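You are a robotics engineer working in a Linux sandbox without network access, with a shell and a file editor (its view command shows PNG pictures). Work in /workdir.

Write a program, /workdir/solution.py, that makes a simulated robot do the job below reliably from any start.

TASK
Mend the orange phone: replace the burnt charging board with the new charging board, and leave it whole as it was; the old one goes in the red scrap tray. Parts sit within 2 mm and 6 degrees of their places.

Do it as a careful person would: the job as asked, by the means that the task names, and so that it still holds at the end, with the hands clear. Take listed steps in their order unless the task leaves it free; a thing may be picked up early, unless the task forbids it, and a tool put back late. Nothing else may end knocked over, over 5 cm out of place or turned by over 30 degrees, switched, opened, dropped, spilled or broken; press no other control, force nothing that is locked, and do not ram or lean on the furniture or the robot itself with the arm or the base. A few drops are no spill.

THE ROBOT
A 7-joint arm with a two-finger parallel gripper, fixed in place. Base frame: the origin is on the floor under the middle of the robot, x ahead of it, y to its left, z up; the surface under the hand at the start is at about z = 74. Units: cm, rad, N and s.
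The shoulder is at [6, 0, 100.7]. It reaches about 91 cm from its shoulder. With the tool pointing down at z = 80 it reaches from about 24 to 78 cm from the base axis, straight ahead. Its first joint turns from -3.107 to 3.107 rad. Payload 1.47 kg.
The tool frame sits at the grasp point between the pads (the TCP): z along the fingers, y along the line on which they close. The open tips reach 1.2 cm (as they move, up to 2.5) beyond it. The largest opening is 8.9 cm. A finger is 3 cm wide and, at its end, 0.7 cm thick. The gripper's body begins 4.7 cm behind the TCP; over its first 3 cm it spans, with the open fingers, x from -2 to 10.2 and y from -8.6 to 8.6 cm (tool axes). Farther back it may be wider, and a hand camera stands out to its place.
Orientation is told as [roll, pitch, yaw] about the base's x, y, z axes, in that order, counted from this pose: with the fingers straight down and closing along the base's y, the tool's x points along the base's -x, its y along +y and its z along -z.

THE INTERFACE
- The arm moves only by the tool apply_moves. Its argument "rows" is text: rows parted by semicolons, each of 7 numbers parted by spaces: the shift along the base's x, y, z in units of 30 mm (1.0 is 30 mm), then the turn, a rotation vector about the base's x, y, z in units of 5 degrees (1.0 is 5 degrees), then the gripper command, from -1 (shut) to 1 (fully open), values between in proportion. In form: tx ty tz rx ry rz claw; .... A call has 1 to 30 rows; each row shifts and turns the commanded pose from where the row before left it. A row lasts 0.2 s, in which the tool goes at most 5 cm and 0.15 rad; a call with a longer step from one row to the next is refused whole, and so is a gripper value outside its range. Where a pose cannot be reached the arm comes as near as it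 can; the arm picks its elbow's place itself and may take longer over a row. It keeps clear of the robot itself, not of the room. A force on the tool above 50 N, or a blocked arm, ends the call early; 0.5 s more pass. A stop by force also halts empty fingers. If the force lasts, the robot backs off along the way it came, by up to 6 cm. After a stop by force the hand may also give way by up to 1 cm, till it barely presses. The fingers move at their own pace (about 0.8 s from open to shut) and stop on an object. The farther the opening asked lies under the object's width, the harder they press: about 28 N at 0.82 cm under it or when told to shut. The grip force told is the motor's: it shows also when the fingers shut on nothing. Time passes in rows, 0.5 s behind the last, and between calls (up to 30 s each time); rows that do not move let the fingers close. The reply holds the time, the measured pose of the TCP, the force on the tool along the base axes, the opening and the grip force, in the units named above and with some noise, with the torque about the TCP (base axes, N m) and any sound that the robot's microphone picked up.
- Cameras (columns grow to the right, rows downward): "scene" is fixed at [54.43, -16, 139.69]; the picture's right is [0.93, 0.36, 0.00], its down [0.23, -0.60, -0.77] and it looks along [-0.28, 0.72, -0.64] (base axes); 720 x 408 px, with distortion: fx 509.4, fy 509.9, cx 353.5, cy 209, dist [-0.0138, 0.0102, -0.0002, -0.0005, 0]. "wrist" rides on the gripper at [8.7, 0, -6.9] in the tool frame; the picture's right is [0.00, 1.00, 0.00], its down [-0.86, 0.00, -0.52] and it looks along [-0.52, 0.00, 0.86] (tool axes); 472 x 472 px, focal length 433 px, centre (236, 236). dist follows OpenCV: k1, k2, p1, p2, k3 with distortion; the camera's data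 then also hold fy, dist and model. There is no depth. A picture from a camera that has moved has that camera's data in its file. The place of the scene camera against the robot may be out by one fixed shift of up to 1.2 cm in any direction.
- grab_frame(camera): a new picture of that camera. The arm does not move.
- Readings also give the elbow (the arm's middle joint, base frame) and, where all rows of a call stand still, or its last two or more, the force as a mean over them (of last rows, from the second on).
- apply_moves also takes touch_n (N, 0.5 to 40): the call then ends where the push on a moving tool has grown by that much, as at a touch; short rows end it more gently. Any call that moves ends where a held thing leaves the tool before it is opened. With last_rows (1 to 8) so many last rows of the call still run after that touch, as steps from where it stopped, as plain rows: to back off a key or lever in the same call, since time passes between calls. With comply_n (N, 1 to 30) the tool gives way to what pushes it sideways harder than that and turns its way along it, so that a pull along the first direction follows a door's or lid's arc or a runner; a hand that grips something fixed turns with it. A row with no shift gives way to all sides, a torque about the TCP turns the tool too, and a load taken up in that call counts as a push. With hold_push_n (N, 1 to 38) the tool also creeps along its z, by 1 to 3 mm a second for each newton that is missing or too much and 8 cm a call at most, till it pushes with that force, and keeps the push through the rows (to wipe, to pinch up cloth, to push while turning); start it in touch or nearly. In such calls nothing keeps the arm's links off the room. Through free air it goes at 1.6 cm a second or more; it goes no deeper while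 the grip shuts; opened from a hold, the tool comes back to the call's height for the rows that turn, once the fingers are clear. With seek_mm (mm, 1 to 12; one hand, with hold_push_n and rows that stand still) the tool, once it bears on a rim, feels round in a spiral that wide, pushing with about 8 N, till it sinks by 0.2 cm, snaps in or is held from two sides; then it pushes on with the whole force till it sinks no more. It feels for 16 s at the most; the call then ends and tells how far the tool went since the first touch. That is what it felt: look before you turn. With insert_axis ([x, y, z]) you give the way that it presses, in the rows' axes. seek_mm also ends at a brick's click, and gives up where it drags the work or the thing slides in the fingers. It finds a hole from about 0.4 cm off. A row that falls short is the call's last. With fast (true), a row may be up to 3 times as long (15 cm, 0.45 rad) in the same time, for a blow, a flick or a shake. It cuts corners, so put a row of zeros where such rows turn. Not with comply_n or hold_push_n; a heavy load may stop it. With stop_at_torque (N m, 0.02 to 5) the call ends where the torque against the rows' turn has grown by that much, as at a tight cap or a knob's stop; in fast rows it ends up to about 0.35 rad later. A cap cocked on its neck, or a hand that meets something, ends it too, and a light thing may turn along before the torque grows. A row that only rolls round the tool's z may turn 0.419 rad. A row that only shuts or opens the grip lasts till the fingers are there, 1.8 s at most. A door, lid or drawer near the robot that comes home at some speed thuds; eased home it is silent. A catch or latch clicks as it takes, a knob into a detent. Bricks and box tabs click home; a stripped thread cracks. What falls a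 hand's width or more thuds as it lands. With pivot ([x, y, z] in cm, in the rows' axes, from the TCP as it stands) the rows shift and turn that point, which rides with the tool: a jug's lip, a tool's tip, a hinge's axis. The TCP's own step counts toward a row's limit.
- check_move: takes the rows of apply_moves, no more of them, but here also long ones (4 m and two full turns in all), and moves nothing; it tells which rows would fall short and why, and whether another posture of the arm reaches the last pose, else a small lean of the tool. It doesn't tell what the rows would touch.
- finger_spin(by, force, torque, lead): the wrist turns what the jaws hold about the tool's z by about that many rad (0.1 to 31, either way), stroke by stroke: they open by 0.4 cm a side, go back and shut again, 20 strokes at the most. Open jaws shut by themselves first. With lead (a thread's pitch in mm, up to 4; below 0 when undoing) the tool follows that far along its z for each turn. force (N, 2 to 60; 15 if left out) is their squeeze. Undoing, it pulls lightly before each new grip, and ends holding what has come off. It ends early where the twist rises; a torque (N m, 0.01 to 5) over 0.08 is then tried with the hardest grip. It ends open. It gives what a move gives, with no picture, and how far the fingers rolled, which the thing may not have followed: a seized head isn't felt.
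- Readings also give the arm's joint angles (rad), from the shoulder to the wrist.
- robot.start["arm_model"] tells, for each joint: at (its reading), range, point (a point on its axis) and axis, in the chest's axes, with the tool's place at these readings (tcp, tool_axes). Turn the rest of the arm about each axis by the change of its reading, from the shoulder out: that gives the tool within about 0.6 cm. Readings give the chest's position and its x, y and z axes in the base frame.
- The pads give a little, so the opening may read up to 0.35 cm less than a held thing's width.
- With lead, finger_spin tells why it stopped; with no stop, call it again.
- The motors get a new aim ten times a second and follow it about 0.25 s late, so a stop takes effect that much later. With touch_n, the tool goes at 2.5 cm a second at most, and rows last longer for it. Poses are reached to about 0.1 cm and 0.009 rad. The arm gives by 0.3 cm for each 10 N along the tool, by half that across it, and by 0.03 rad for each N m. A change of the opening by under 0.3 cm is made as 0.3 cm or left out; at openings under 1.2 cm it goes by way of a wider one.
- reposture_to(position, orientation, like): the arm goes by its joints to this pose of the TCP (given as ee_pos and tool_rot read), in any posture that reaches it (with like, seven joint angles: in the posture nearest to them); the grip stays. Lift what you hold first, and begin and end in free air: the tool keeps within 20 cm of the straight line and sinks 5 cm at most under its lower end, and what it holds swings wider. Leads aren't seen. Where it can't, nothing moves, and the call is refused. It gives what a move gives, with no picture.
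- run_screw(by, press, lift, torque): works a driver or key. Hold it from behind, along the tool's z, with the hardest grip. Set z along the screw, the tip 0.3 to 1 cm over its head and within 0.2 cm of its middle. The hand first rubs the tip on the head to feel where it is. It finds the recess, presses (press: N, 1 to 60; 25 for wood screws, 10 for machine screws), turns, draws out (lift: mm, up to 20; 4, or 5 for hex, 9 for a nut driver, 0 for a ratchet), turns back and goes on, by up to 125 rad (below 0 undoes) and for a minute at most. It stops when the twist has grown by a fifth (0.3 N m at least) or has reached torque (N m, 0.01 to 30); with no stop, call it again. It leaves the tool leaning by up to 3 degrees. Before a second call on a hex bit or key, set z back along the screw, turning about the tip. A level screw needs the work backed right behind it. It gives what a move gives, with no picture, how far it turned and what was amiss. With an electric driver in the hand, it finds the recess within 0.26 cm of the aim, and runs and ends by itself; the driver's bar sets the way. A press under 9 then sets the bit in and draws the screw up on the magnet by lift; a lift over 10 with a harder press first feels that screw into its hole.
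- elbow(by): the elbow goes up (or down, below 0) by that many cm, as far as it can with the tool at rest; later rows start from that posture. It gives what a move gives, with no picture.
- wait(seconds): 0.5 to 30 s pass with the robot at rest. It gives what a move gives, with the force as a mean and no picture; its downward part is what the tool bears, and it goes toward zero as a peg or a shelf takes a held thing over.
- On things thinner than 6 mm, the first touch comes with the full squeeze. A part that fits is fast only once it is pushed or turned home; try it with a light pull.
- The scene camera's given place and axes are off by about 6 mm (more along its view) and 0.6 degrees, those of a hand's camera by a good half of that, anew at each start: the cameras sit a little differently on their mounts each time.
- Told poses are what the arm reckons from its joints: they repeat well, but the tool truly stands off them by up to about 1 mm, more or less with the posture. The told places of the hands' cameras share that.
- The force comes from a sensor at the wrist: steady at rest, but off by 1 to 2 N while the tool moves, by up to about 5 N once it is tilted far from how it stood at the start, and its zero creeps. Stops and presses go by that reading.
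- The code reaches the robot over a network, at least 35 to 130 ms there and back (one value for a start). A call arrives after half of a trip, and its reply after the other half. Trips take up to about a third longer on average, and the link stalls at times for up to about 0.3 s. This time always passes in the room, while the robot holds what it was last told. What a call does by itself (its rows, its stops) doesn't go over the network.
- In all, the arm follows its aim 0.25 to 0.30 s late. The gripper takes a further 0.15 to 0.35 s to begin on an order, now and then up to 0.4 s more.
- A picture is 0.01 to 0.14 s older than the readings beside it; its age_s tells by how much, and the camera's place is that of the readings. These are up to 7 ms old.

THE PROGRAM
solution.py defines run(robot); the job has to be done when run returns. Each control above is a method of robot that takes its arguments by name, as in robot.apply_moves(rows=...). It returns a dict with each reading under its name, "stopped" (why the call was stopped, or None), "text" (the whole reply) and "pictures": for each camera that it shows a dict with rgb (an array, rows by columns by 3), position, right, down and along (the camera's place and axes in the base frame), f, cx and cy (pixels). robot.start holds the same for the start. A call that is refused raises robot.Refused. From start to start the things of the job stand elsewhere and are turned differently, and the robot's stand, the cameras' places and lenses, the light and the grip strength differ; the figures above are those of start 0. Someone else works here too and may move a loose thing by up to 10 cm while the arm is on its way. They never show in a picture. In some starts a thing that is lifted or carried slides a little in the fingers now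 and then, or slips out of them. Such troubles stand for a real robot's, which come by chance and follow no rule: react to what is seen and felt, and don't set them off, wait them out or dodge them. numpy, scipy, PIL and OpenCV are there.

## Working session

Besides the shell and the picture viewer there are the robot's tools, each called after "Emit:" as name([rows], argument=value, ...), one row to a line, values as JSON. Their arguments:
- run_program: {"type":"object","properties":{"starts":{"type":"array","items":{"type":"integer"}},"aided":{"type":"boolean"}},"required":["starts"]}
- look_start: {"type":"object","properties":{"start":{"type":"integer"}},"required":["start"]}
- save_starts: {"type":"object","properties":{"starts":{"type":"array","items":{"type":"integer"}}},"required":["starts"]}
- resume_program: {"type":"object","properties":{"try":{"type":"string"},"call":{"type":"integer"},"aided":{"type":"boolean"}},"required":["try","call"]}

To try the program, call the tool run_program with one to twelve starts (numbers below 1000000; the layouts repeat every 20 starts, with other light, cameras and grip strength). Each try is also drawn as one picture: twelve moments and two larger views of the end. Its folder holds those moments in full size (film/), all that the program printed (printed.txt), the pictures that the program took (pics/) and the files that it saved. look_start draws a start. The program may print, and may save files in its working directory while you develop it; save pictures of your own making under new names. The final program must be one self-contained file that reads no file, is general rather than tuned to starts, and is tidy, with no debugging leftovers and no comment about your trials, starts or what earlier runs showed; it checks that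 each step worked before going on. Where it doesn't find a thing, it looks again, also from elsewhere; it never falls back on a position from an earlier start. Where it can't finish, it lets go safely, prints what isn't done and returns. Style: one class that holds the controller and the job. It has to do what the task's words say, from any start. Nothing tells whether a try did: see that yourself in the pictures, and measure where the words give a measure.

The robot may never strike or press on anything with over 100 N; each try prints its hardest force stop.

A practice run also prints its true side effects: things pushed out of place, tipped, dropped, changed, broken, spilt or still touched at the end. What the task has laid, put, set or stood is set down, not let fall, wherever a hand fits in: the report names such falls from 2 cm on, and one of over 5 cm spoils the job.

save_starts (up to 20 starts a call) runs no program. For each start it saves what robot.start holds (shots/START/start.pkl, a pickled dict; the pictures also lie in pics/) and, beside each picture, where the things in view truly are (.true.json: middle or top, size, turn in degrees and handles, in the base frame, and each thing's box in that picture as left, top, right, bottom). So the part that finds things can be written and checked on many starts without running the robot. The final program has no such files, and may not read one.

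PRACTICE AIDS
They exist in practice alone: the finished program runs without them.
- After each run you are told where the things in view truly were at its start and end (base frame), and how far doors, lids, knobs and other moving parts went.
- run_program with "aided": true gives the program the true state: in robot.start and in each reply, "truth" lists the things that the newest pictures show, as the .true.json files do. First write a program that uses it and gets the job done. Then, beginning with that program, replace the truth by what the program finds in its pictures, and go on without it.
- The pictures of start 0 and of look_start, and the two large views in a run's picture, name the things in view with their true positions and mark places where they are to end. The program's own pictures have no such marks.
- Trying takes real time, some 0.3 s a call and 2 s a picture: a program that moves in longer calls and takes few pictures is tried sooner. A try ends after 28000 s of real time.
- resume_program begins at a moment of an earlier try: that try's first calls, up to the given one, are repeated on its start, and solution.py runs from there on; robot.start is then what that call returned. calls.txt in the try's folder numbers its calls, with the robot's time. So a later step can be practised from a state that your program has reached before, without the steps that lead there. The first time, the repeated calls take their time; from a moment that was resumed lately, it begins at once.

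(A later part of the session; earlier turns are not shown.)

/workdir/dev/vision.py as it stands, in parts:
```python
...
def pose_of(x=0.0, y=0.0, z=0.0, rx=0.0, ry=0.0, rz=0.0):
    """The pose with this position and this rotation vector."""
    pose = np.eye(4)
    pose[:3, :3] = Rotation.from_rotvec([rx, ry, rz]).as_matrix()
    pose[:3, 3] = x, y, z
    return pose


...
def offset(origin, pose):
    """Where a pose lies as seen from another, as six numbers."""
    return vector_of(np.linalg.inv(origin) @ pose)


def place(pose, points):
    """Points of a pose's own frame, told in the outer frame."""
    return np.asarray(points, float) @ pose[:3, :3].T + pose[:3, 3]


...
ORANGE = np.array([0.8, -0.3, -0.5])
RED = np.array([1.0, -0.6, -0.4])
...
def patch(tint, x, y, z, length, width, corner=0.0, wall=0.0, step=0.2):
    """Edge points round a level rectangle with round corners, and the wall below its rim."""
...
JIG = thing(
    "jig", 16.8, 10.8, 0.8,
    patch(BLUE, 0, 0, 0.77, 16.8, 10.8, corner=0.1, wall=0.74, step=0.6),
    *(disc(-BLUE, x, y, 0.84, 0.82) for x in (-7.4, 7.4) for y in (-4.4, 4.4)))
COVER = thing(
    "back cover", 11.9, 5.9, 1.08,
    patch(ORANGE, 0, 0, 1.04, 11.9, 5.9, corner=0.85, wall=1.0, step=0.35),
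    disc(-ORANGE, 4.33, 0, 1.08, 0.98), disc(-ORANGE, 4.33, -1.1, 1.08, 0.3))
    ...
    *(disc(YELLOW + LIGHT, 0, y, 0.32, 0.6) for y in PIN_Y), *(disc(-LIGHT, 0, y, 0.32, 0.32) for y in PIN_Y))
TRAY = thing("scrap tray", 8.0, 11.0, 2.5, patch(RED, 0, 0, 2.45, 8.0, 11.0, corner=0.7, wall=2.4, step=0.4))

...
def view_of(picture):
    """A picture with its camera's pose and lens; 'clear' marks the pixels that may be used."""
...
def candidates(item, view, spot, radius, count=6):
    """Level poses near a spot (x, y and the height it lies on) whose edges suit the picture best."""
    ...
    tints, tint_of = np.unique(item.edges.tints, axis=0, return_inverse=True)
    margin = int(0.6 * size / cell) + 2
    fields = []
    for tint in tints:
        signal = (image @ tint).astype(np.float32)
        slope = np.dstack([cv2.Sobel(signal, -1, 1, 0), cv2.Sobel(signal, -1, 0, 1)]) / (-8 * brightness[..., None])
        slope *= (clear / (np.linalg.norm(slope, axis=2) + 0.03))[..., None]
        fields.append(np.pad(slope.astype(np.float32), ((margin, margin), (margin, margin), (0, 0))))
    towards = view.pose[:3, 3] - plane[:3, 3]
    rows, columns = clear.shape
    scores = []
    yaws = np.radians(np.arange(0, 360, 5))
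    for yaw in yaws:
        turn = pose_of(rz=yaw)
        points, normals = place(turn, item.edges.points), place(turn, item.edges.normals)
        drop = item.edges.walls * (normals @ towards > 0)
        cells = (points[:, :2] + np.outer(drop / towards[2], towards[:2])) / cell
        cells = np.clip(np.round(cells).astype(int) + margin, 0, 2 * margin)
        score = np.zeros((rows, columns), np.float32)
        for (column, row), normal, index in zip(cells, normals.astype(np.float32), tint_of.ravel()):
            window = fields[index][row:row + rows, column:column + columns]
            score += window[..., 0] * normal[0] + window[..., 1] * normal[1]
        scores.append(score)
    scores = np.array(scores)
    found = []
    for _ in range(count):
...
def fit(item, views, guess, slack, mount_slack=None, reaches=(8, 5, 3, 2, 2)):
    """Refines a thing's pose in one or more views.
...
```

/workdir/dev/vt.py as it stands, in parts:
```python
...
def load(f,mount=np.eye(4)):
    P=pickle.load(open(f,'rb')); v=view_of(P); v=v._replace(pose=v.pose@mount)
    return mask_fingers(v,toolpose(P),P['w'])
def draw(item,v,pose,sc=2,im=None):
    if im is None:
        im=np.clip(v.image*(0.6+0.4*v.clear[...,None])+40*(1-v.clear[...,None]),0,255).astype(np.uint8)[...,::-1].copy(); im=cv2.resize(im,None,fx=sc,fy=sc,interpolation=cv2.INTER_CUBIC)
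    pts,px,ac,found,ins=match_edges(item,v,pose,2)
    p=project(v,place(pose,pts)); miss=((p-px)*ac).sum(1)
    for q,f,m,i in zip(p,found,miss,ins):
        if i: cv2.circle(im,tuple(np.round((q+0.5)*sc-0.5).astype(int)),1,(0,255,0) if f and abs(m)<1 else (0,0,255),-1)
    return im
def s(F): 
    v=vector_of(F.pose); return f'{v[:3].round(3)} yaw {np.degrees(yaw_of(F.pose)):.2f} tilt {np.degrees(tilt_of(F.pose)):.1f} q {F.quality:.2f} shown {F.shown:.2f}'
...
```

View /workdir/pics/a.png

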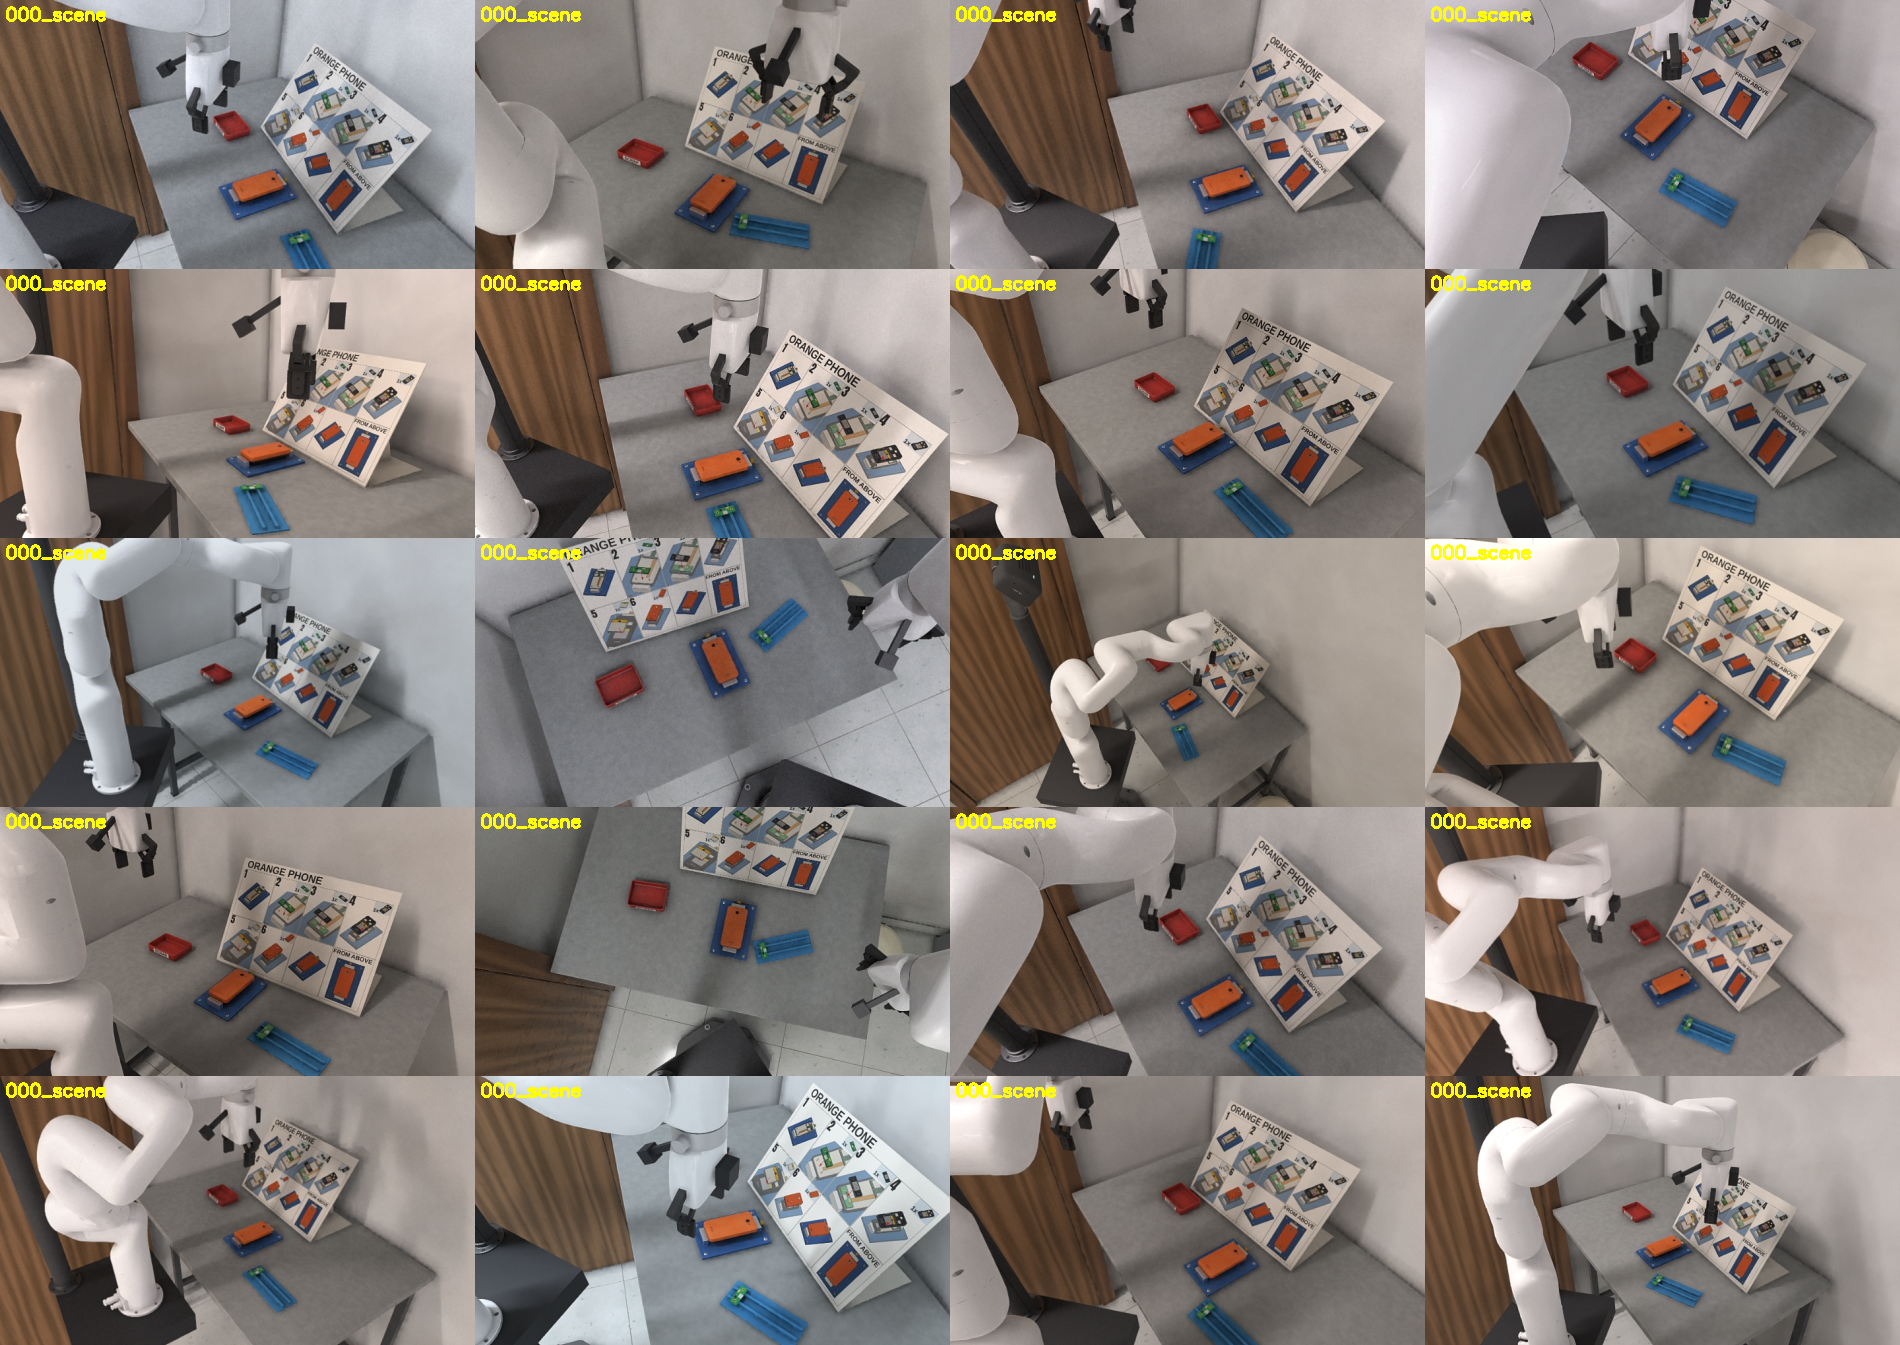

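```bash
cd /workdir && cat > dev/vt2.py <<'E'
from vt import *
import json
def truth(k):
    T={}
    for f in glob.glob(f'shots/{k}/pics/*.true.json'):
        d=json.load(open(f))
        for t in (d if isinstance(d,list) else d.get('things',[])): T[t['name']]=t
    return T
if __name__=='__main__':
    M=np.load('dev/m7.npy')
    T=truth(7); print(T['red scrap tray'])
    v=load('runs/008_start7/t3.pkl',M)
    t=T['red scrap tray']
    P=pose_of(t['centre'][0],t['centre'][1],74,rz=np.radians(t['yaw']+90))
    F=fit(TRAY,[v],P,[1,1,0.02,0,0,0.2]); print(s(F), v.pose[:3,3])
    cv2.imwrite('pics/a.png',np.hstack([draw(TRAY,v,P),draw(TRAY,v,F.pose)]))
    for k in range(20):
        T=truth(k); c=T['orange back cover']; a=np.radians(c['yaw']+90); Ph=pose_of(c['centre'][0],c['centre'][1],74,rz=a)
        out=[]
        for n in ('phone leaflet','red scrap tray','new charging board','ribbed parts rest'):
            t=T.get(n)
            if t: out.append(f"{n[:9]} {offset(Ph,pose_of(*t['centre']))[:2].round(1)} {t['yaw']-c['yaw']:.0f}")
        print(k,c['centre'][:2],round(np.degrees(a)),*out,sep=' | ')
E
python3 dev/vt2.py
```

```text
{'name': 'red scrap tray', 'centre': [51.5, 41.0, 75.2], 'size': [11.0, 8.0, 2.5], 'yaw': -87.0, 'tilt': 0, 'foot_top_z': [74.0, 76.5], 'box': [275, 146, 339, 195]}
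[51.39  40.987 73.994] yaw 3.10 tilt 0.0 q 0.58 shown 0.84 [60.58667054 40.84976082 89.21857097]
0 | [41.0, 39.6] | 45 | phone lea [21.8  2.3] -3 | red scrap [ 4.5 27. ] 3 | new charg [  2.1 -16.3] 84 | ribbed pa [  1.4 -22.3] -6
1 | [47.0, 4.0] | 0 | phone lea [23.7 -2. ] -3 | new charg [-2.9 -9.6] 109 | ribbed pa [ -0.9 -15.3] 19
2 | [37.5, 43.1] | 45 | red scrap [ 4.5 27. ] 3 | new charg [-10.9 -12. ] 59
3 | [30.4, 43.1] | 45 | phone lea [21.6  1. ] -2 | new charg [ -9.7 -13.4] 99 | ribbed pa [ -8.7 -19.3] 9
4 | [33.9, 39.6] | 45 | new charg [-11.  -11.6] 73 | ribbed pa [-12.8 -17.3] -17
5 | [41.0, 32.5] | 45 | phone lea [21.8 -5.4] 9 | red scrap [ 4.5 27. ] 3 | new charg [ -3.5 -11. ] 88 | ribbed pa [ -3.6 -16.9] -2
6 | [47.0, 9.0] | 0 | phone lea [18.1 -8. ] -1 | red scrap [ 4.5 27. ] 3 | new charg [ -2.6 -15.9] 89
7 | [47.0, 14.0] | 0 | phone lea [23.5 -2.1] -4 | red scrap [ 4.5 27. ] 3 | new charg [ -3.6 -12.8] 129 | ribbed pa [  0.2 -17.5] 39
8 | [41.0, 32.5] | 45 | phone lea [21.8 -4.9] -6 | red scrap [ 4.5 27. ] 3 | new charg [ -8.6 -16.6] 104 | ribbed pa [ -7.1 -22.5] 14
9 | [33.9, 46.7] | 45 | new charg [  1.7 -14.3] 109 | ribbed pa [  3.7 -19.9] 19
10 | [33.9, 39.6] | 45 | phone lea [23.6  1.1] 1 | new charg [ -8.8 -11. ] 75 | ribbed pa [-10.4 -16.8] -15
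11 | [41.0, 32.5] | 45 | phone lea [24.5  4.9] -2 | red scrap [ 4.5 27. ] 3 | new charg [ -0.9 -10.8] 106
12 | [47.0, 4.0] | 0 | red scrap [ 4.5 27. ] 3 | new charg [ -6.5 -14.6] 87
13 | [30.4, 43.1] | 45 | new charg [-4.6 -9.7] 114 | ribbed pa [ -2.1 -15.3] 24
14 | [33.9, 39.6] | 45 | phone lea [22.1  4.2] -3 | red scrap [ 4.5 27. ] 3 | new charg [  0.4 -12.9] 102 | ribbed pa [  1.8 -18.7] 12
15 | [37.5, 36.1] | 45 | phone lea [21.9  1.7] 4 | red scrap [ 4.5 26.9] 3 | new charg [ -3.5 -16.3] 125 | ribbed pa [ -0.1 -21.2] 35
16 | [47.0, 4.0] | 0 | phone lea [24.8  8.9] -1 | new charg [ -8.7 -13.9] 90 | ribbed pa [ -8.8 -19.9] 0
17 | [41.0, 46.7] | 45 | phone lea [22. -4.] 6 | new charg [ -3.7 -16.9] 127 | ribbed pa [ -0.1 -21.8] 37
18 | [33.9, 39.6] | 45 | red scrap [ 4.5 27. ] 3 | new charg [-11.4  -8.7] 99
19 | [26.9, 46.7] | 45 | phone lea [ 20.  -10.5] -2 | new charg [-10.5 -12. ] 115 | ribbed pa [ -8.  -17.5] 25
```

View /workdir/pics/a.png

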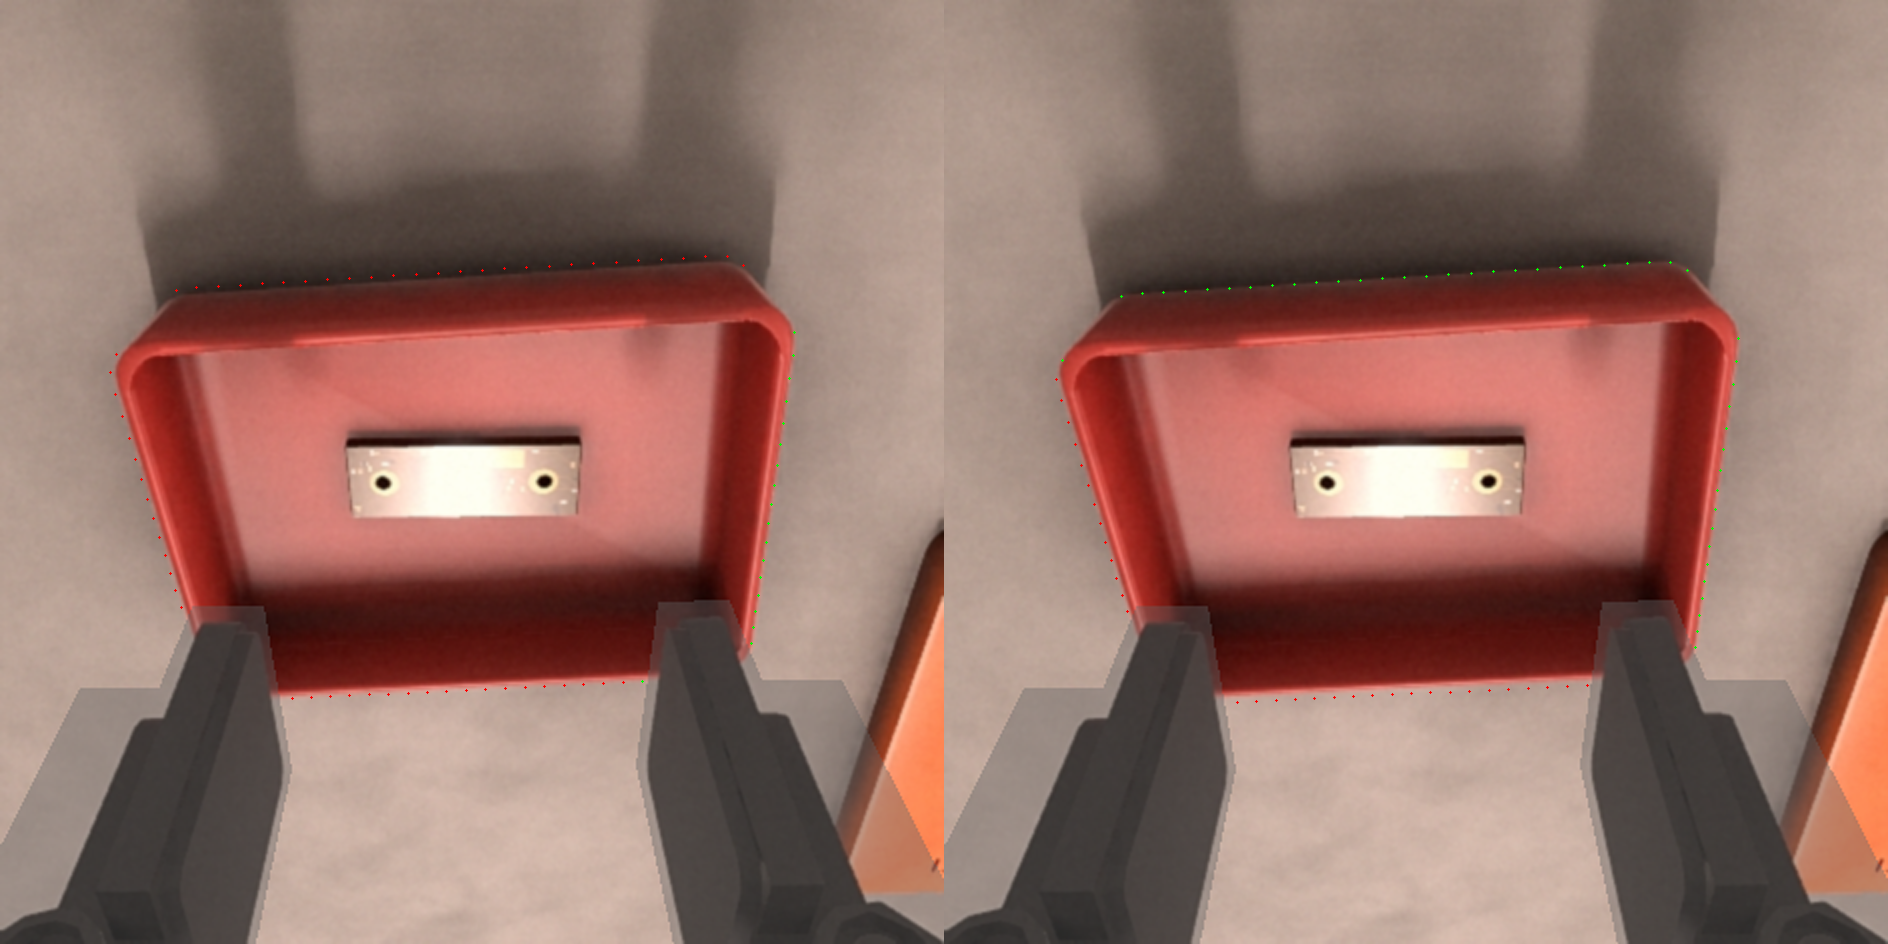

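```bash
cd /workdir && ls runs/010_start7 runs/010_start7/pics && tail -30 runs/010_start7/printed.txt | cut -c1-260 && head -20 runs/010_start7/calls.txt | cut -c1-200; grep -h "pop\|snap" runs/*/printed.txt | cut -c1-260 | head -12; nproc
```

```text
runs/010_start7:
calls.txt
film
film.png
pics
printed.txt
solution.py
u0.pkl
u1.pkl
u2.pkl
u3.pkl
u4.pkl

runs/010_start7/pics:
259_wrist.json
259_wrist.png
271_wrist.json
271_wrist.png
278_wrist.json
278_wrist.png
292_wrist.json
292_wrist.png
343_wrist.json
343_wrist.png
351_wrist.json
351_wrist.png
--- -0.2 0
t 357.6 aim [46.8 14.  78.4] pos [46.8, 14.02, 78.96] tip 76.79 F [-0.1, -0.2, 0.2] M [0.02, 0.0, -0.01] w 5.59 ff 23.1 stopped in row 12: the force on the tool changed by as much  
--- 0 0.1
t 362.5 aim [47.  14.1 78.4] pos [47.01, 14.05, 79.13] tip 76.96 F [0.8, -2.8, -0.3] M [-0.03, -0.06, -0.01] w 5.59 ff 23.7 stopped in row 11: the force on the tool changed by as much  
--- 0 0.2
t 367.7 aim [47.  14.2 78.4] pos [47.0, 14.26, 78.98] tip 76.81 F [-0.3, -0.2, -0.3] M [0.03, -0.05, -0.01] w 5.59 ff 23.1 stopped in row 13: the force on the tool changed by as much  
--- 0 -0.1
t 372.4 aim [47.  13.9 78.4] pos [46.97, 13.93, 79.19] tip 77.02 F [0.7, 0.7, -1.0] M [0.04, -0.07, 0.0] w 5.59 ff 23.2 stopped in row 9: the force on the tool changed by as much a 
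--- 0 -0.2
t 377.4 aim [47.  13.8 78.4] pos [47.01, 13.91, 78.98] tip 76.81 F [0.4, 1.0, -0.1] M [0.03, -0.06, 0.01] w 5.59 ff 23.8 stopped in row 12: the force on the tool changed by as much  
settled 4 t 383.5 aim [47. 14. 80.] pos [46.98, 13.99, 80.06] tip 77.89 F [-0.2, 0.0, -0.5] M [-0.01, -0.03, 0.0] w 5.59 ff 23.5  
t 386.9 aim [47.  14.  78.4] pos [47.05, 14.02, 78.96] tip 76.79 F [0.0, -0.2, 1.0] M [-0.01, -0.04, 0.0] w 5.59 ff 23.2 stopped in row 14: the force on the tool changed by as much  
     new charging board [42.4, 14.0, 76.8] [4.6, 1.7, 0.3] -90.0 0 [76.6, 77.0] 
     loudspeaker [42.4, 14.0, 77.2] [4.2, 1.6, 0.4] -90.0 0 [77.0, 77.3] 
     white battery [46.2, 14.0, 77.3] [4.2, 4.8, 0.6] -90.0 0 [77.0, 77.6] 
     inner frame [47.0, 14.0, 77.1] [5.6, 11.6, 0.9] -90.0 0 [76.7, 77.6] 
     orange back cover [44.0, 28.0, 74.5] [5.9, 11.9, 1.1] -90.0 0 [74.0, 75.1] 
     burnt charging board [51.5, 41.0, 74.6] [4.6, 1.7, 0.3] -90.0 0 [74.4, 74.7] 
t 388.3 aim [47.02 14.   78.86] pos [47.05, 14.02, 78.95] tip 76.78 F [-0.2, -0.3, 2.4] M [-0.01, 0.0, 0.0] w 5.59 ff 22.9  
t 389.5 aim [47.02 14.   78.76] pos [47.08, 14.02, 78.95] tip 76.78 F [-1.1, -0.5, 4.5] M [-0.04, 0.0, 0.0] w 5.59 ff 23.3  
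t 390.7 aim [47.02 14.   78.66] pos [47.09, 14.02, 78.95] tip 76.78 F [-1.1, -1.6, 6.3] M [-0.04, 0.0, 0.0] w 5.59 ff 22.9  
t 391.9 aim [47.02 14.   78.56] pos [47.09, 14.03, 78.94] tip 76.77 F [-1.9, -2.1, 8.4] M [-0.04, 0.03, 0.0] w 5.59 ff 23.6  
t 393.1 aim [47.02 14.   78.46] pos [47.1, 14.03, 78.94] tip 76.77 F [-3.0, -2.4, 10.8] M [-0.05, 0.04, 0.01] w 5.59 ff 23.6  
t 394.3 aim [47.02 14.   78.36] pos [47.09, 14.05, 78.95] tip 76.78 F [-3.9, -2.6, 13.1] M [-0.07, 0.07, 0.0] w 5.59 ff 23.5  
     new charging board [42.4, 14.0, 76.8] [4.6, 1.7, 0.3] -90.0 0 [76.6, 77.0] 
     loudspeaker [42.4, 14.0, 77.2] [4.2, 1.6, 0.4] -90.0 0 [77.0, 77.3] 
     white battery [46.2, 14.0, 77.3] [4.2, 4.8, 0.6] -90.0 0 [76.9, 77.6] 
     inner frame [47.1, 14.0, 77.1] [5.6, 11.6, 0.9] -90.0 0 [76.6, 77.6] 
     orange back cover [44.0, 28.0, 74.5] [5.9, 11.9, 1.1] -90.0 0 [74.0, 75.1] 
     burnt charging board [51.5, 41.0, 74.6] [4.6, 1.7, 0.3] -90.0 0 [74.4, 74.7] 
1 3.9 s reposture_to
2 5.6 s apply_moves
3 6.8 s apply_moves
4 7.6 s apply_moves
5 8.4 s apply_moves
6 9.2 s apply_moves
7 10.0 s apply_moves
8 11.6 s apply_moves
9 12.8 s apply_moves
10 13.6 s apply_moves
11 14.4 s apply_moves
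12 15.2 s apply_moves
13 16.0 s apply_moves
14 17.6 s apply_moves
15 18.8 s apply_moves
16 19.6 s apply_moves
17 20.4 s apply_moves
18 21.2 s apply_moves
19 22.0 s apply_moves
20 23.5 s apply_moves
t 61.7 aim [47.02 13.97 79.05] pos [47.04, 13.97, 79.35] rot [-0.002, 0.002, -0.007] F [-0.2, 0.1, -0.2] M [-0.03, -0.04, 0.0] w 5.97 ff 23.2 stop None {'heard': 'pop'}
['heard: pop']
t 31.6 aim [46.98 13.98 80.41] pos [46.99, 14.01, 80.37] rot [0.0, 0.0, -3.14] F [0.1, 0.0, -0.3] M [0.0, 0.01, -0.01] w 5.97 ff 23.8 stop None {'heard': 'pop'}
t 79.7 aim [47.   14.   79.52] pos [46.97, 13.97, 79.47] tip 77.30 F [0.1, 0.3, -0.5] M [-0.04, 0.02, 0.0] w 5.59 ff 24.2  pop
t 403.7 aim [47.  14.  78.7] pos [47.05, 13.99, 78.84] tip 76.67 F [-3.9, -3.7, 14.6] M [-0.14, -0.06, 0.03] w 5.59 ff 23.1  snap
t 441.1 aim [47.04 14.   77.76] pos [47.04, 13.98, 78.67] tip 76.56 F [-5.1, -3.9, 17.8] M [-0.11, 0.09, 0.06] w 5.91 ff 23.3  snap
2
```

```bash
cd /workdir && python3 - <<'E'
s=open('dev/vision.py').read()
old=s[s.index("    towards = view.pose[:3, 3] - plane[:3, 3]\n"):s.index("        cells = np.clip(np.round(cells)")]
new='''    eye = view.pose[:3, 3] - spot
    rows, columns = clear.shape
    scores = []
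    yaws = np.radians(np.arange(0, 360, 5))
    for yaw in yaws:
        turn = pose_of(rz=yaw)
        points, normals = place(turn, item.edges.points), place(turn, item.edges.normals)
        points[:, 2] -= item.edges.walls * (((eye - points) * normals).sum(1) > 0)
        rays = eye - points
        cells = (points + rays * (item.height - points[:, 2:]) / rays[:, 2:])[:, :2] / cell
'''
s=s.replace(old,new)
s=s.replace("patch(RED, 0, 0, 2.45, 8.0, 11.0, corner=0.7, wall=2.4, step=0.4)","patch(RED, 0, 0, 2.45, 7.87, 10.87, corner=0.7, wall=2.35, step=0.4)")
open('dev/vision.py','w').write(s)
E
cat > dev/vt3.py <<'E'
from vt2 import *
def blobs(view,tint,z,least,count=6):
    colour=view.image
    share=(colour@tint)/(colour.mean(2)+20)
    n,lab,st,cen=cv2.connectedComponentsWithStats(((share>least)*view.clear).astype(np.uint8))
    out=[]
    for k in 1+np.argsort(-st[1:,4])[:count]:
        ray=view.pose[:3,:3]@np.r_[(cen[k]-view.centre)/view.focal,1]
        out.append((view.pose[:3,3]+ray*(z-view.pose[2,3])/ray[2],st[k,4]))
    return out
if __name__=='__main__':
  for k in range(20):
    T=truth(k); c=T['orange back cover']
    st=pickle.load(open(f'shots/{k}/start.pkl','rb')); v=view_of(st['pictures']['scene'])
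    t=time.time(); R=[]
    for p,a in blobs(v,ORANGE,77.5,0.45):
        if np.hypot(*p[:2])>85: continue
        Fs=[fit(COVER,[v],g,[1,1,0.02,0,0,0.2],reaches=(3,2,2)) for g in candidates(COVER,v,np.r_[p[:2],76.55],4,count=2)]
        F=max(Fs,key=lambda F:F.quality)
        J=fit(JIG,[v],F.pose@pose_of(z=-2.55),[.3,.3,0.3,0,0,0.05],reaches=(3,2,2))
        R.append((F.quality+J.quality,F,J,a))
    R.sort(key=lambda r:-r[0])
    print(k,c['centre'][:2],c['yaw']+90,s(R[0][1]),[(round(float(r[1].quality),2),round(float(r[2].quality),2),int(r[3])) for r in R],'%.1f'%(time.time()-t))
E
python3 dev/vt3.py; python3 dev/vt.py | grep -v free | tail -3
```

```text
0 [41.0, 39.6] 45.0 [39.82  38.987 76.549] yaw 44.27 tilt 0.0 q 0.86 shown 1.00 [(0.86, 0.78, 2139), (0.57, 0.09, 1473), (0.29, 0.14, 46), (0.33, 0.04, 355), (0.33, 0.02, 839), (0.33, 0.01, 269)] 0.6
1 [47.0, 4.0] 0.0 [46.352  4.131 76.549] yaw -0.11 tilt 0.0 q 0.86 shown 1.00 [(0.86, 0.87, 2176), (0.52, 0.05, 1804), (0.37, 0.04, 438), (0.36, 0.02, 948), (0.24, 0.08, 70), (0.29, 0.02, 373)] 0.6
2 [37.5, 43.1] 45.0 [38.677 43.142 76.549] yaw 44.88 tilt 0.0 q 0.94 shown 1.00 [(0.94, 0.91, 2037), (0.63, 0.03, 1454), (0.36, 0.15, 748), (0.37, 0.07, 260), (0.35, 0.08, 328), (0.29, 0.1, 46)] 0.6
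3 [30.4, 43.1] 45.0 [30.263 42.973 76.549] yaw 45.27 tilt 0.0 q 0.89 shown 1.00 [(0.89, 0.96, 2261), (0.44, 0.04, 2180), (0.27, 0.12, 830), (0.27, 0.1, 76), (0.3, 0.07, 417), (0.3, 0.03, 115)] 0.6
4 [33.9, 39.6] 45.0 [34.836 37.95  76.549] yaw 44.59 tilt 0.0 q 0.77 shown 1.00 [(0.77, 0.47, 1423), (0.49, 0.05, 984), (0.29, 0.15, 879), (0.29, 0.15, 278), (0.38, 0.03, 359)] 0.5
5 [41.0, 32.5] 45.0 [41.534 31.415 76.549] yaw 44.45 tilt 0.0 q 0.90 shown 1.00 [(0.9, 0.79, 2500), (0.37, 0.09, 1677), (0.33, 0.07, 570), (0.33, 0.07, 451), (0.3, 0.03, 1309), (0.25, 0.08, 94)] 0.6
6 [47.0, 9.0] 0.0 [47.091  9.621 76.55 ] yaw 0.04 tilt 0.0 q 0.88 shown 1.00 [(0.88, 0.71, 2115), (0.52, 0.09, 1588), (0.35, 0.04, 1137), (0.3, 0.07, 501), (0.25, 0.09, 87), (0.25, 0.09, 410)] 0.6
7 [47.0, 14.0] 0.0 [46.692 13.866 76.549] yaw -0.26 tilt 0.0 q 0.82 shown 1.00 [(0.82, 0.75, 2456), (0.51, 0.09, 1730), (0.36, 0.04, 1066), (0.27, 0.1, 349), (0.28, 0.09, 64), (0.33, 0.02, 453)] 0.6
8 [41.0, 32.5] 45.0 [41.916 32.721 76.55 ] yaw 44.83 tilt 0.0 q 0.88 shown 1.00 [(0.88, 0.61, 986), (0.52, 0.02, 778), (0.44, 0.03, 196), (0.33, 0.08, 158), (0.35, 0.04, 443), (0.3, 0.07, 18)] 0.6
9 [33.9, 46.7] 45.0 [33.205 47.087 76.549] yaw 44.92 tilt 0.0 q 0.80 shown 1.00 [(0.8, 0.95, 2106), (0.37, 0.0, 2769), (0.28, 0.09, 348), (0.29, 0.07, 606), (0.27, 0.05, 61), (0.24, 0.09, 355)] 0.6
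10 [33.9, 39.6] 45.0 [30.816 40.292 76.55 ] yaw 45.39 tilt 0.0 q 0.94 shown 1.00 [(0.94, 0.68, 715), (0.44, 0.07, 109), (0.44, 0.07, 38), (0.46, 0.04, 347), (0.3, 0.13, 218), (0.3, 0.07, 13)] 0.6
11 [41.0, 32.5] 45.0 [41.15  33.279 76.549] yaw 45.40 tilt 0.0 q 0.87 shown 1.00 [(0.87, 0.95, 2210), (0.57, 0.04, 1880), (0.35, 0.2, 792), (0.38, 0.01, 378), (0.27, 0.09, 328), (0.19, 0.09, 62)] 0.6
12 [47.0, 4.0] 0.0 [48.078  3.833 76.55 ] yaw 0.35 tilt 0.0 q 0.94 shown 1.00 [(0.94, 0.7, 1924), (0.37, 0.02, 1004), (0.33, 0.05, 1562), (0.3, 0.04, 467), (0.29, 0.02, 410), (0.21, 0.07, 80)] 0.6
13 [30.4, 43.1] 45.0 [30.669 44.495 76.55 ] yaw 45.44 tilt 0.0 q 0.94 shown 1.00 [(0.94, 0.99, 1803), (0.37, 0.0, 2183), (0.29, 0.09, 58), (0.28, 0.09, 302), (0.25, 0.1, 303), (0.24, 0.11, 557)] 0.6
14 [33.9, 39.6] 45.0 [34.606 38.888 76.549] yaw 44.67 tilt 0.0 q 0.79 shown 1.00 [(0.79, 0.95, 2318), (0.57, 0.01, 1837), (0.33, 0.02, 302), (0.32, 0.04, 372), (0.24, 0.04, 61), (0.17, 0.05, 807)] 0.6
15 [37.5, 36.1] 45.0 [37.253 34.578 76.55 ] yaw 44.88 tilt 0.0 q 0.80 shown 1.00 [(0.8, 0.63, 1264), (0.55, 0.04, 1072), (0.36, 0.04, 210), (0.32, 0.06, 179), (0.3, 0.07, 447), (0.3, 0.04, 30)] 0.6
16 [47.0, 4.0] 0.0 [46.651  4.053 76.55 ] yaw 0.50 tilt 0.0 q 0.87 shown 1.00 [(0.87, 0.68, 1165), (0.5, 0.06, 911), (0.44, 0.03, 183), (0.32, 0.1, 22), (0.35, 0.04, 398), (0.29, 0.07, 152)] 0.6
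17 [41.0, 46.7] 45.0 [41.298 47.508 76.55 ] yaw 44.94 tilt 0.0 q 0.94 shown 1.00 [(0.94, 0.68, 2414), (0.29, 0.1, 389), (0.25, 0.11, 1138), (0.3, 0.06, 499)] 0.4
18 [33.9, 39.6] 45.0 [34.215 38.933 76.549] yaw 45.14 tilt 0.0 q 0.94 shown 1.00 [(0.94, 0.88, 2149), (0.4, 0.19, 769), (0.48, 0.09, 1630), (0.3, 0.11, 288), (0.35, 0.04, 353), (0.22, 0.07, 54)] 0.6
19 [26.9, 46.7] 45.0 [25.916 46.688 76.55 ] yaw 45.63 tilt 0.0 q 0.85 shown 1.00 [(0.85, 0.65, 966), (0.52, 0.02, 778), (0.44, 0.05, 178), (0.42, 0.05, 210), (0.27, 0.11, 30), (0.32, 0.04, 465)] 0.6
007_start7/s5 burnt charging board [42.374 14.025 76.648] yaw 0.10 tilt 0.0 q 0.65 shown 1.00 [0.65, 0.53, 0.26, 0.25, 0.25, 0.3] 0.4 0.4
008_start7/t3 burnt charging board [52.362 35.298 74.4  ] yaw -86.71 tilt 0.0 q 0.24 shown 1.00 [0.19, 0.17, 0.24, 0.2, 0.12, 0.21] 0.4 0.4
008_start7/t3 scrap tray [51.482 40.942 74.002] yaw 3.11 tilt 0.0 q 0.82 shown 0.84 [0.82, 0.82, 0.4, 0.39, 0.46, 0.46] 0.1 0.1
```

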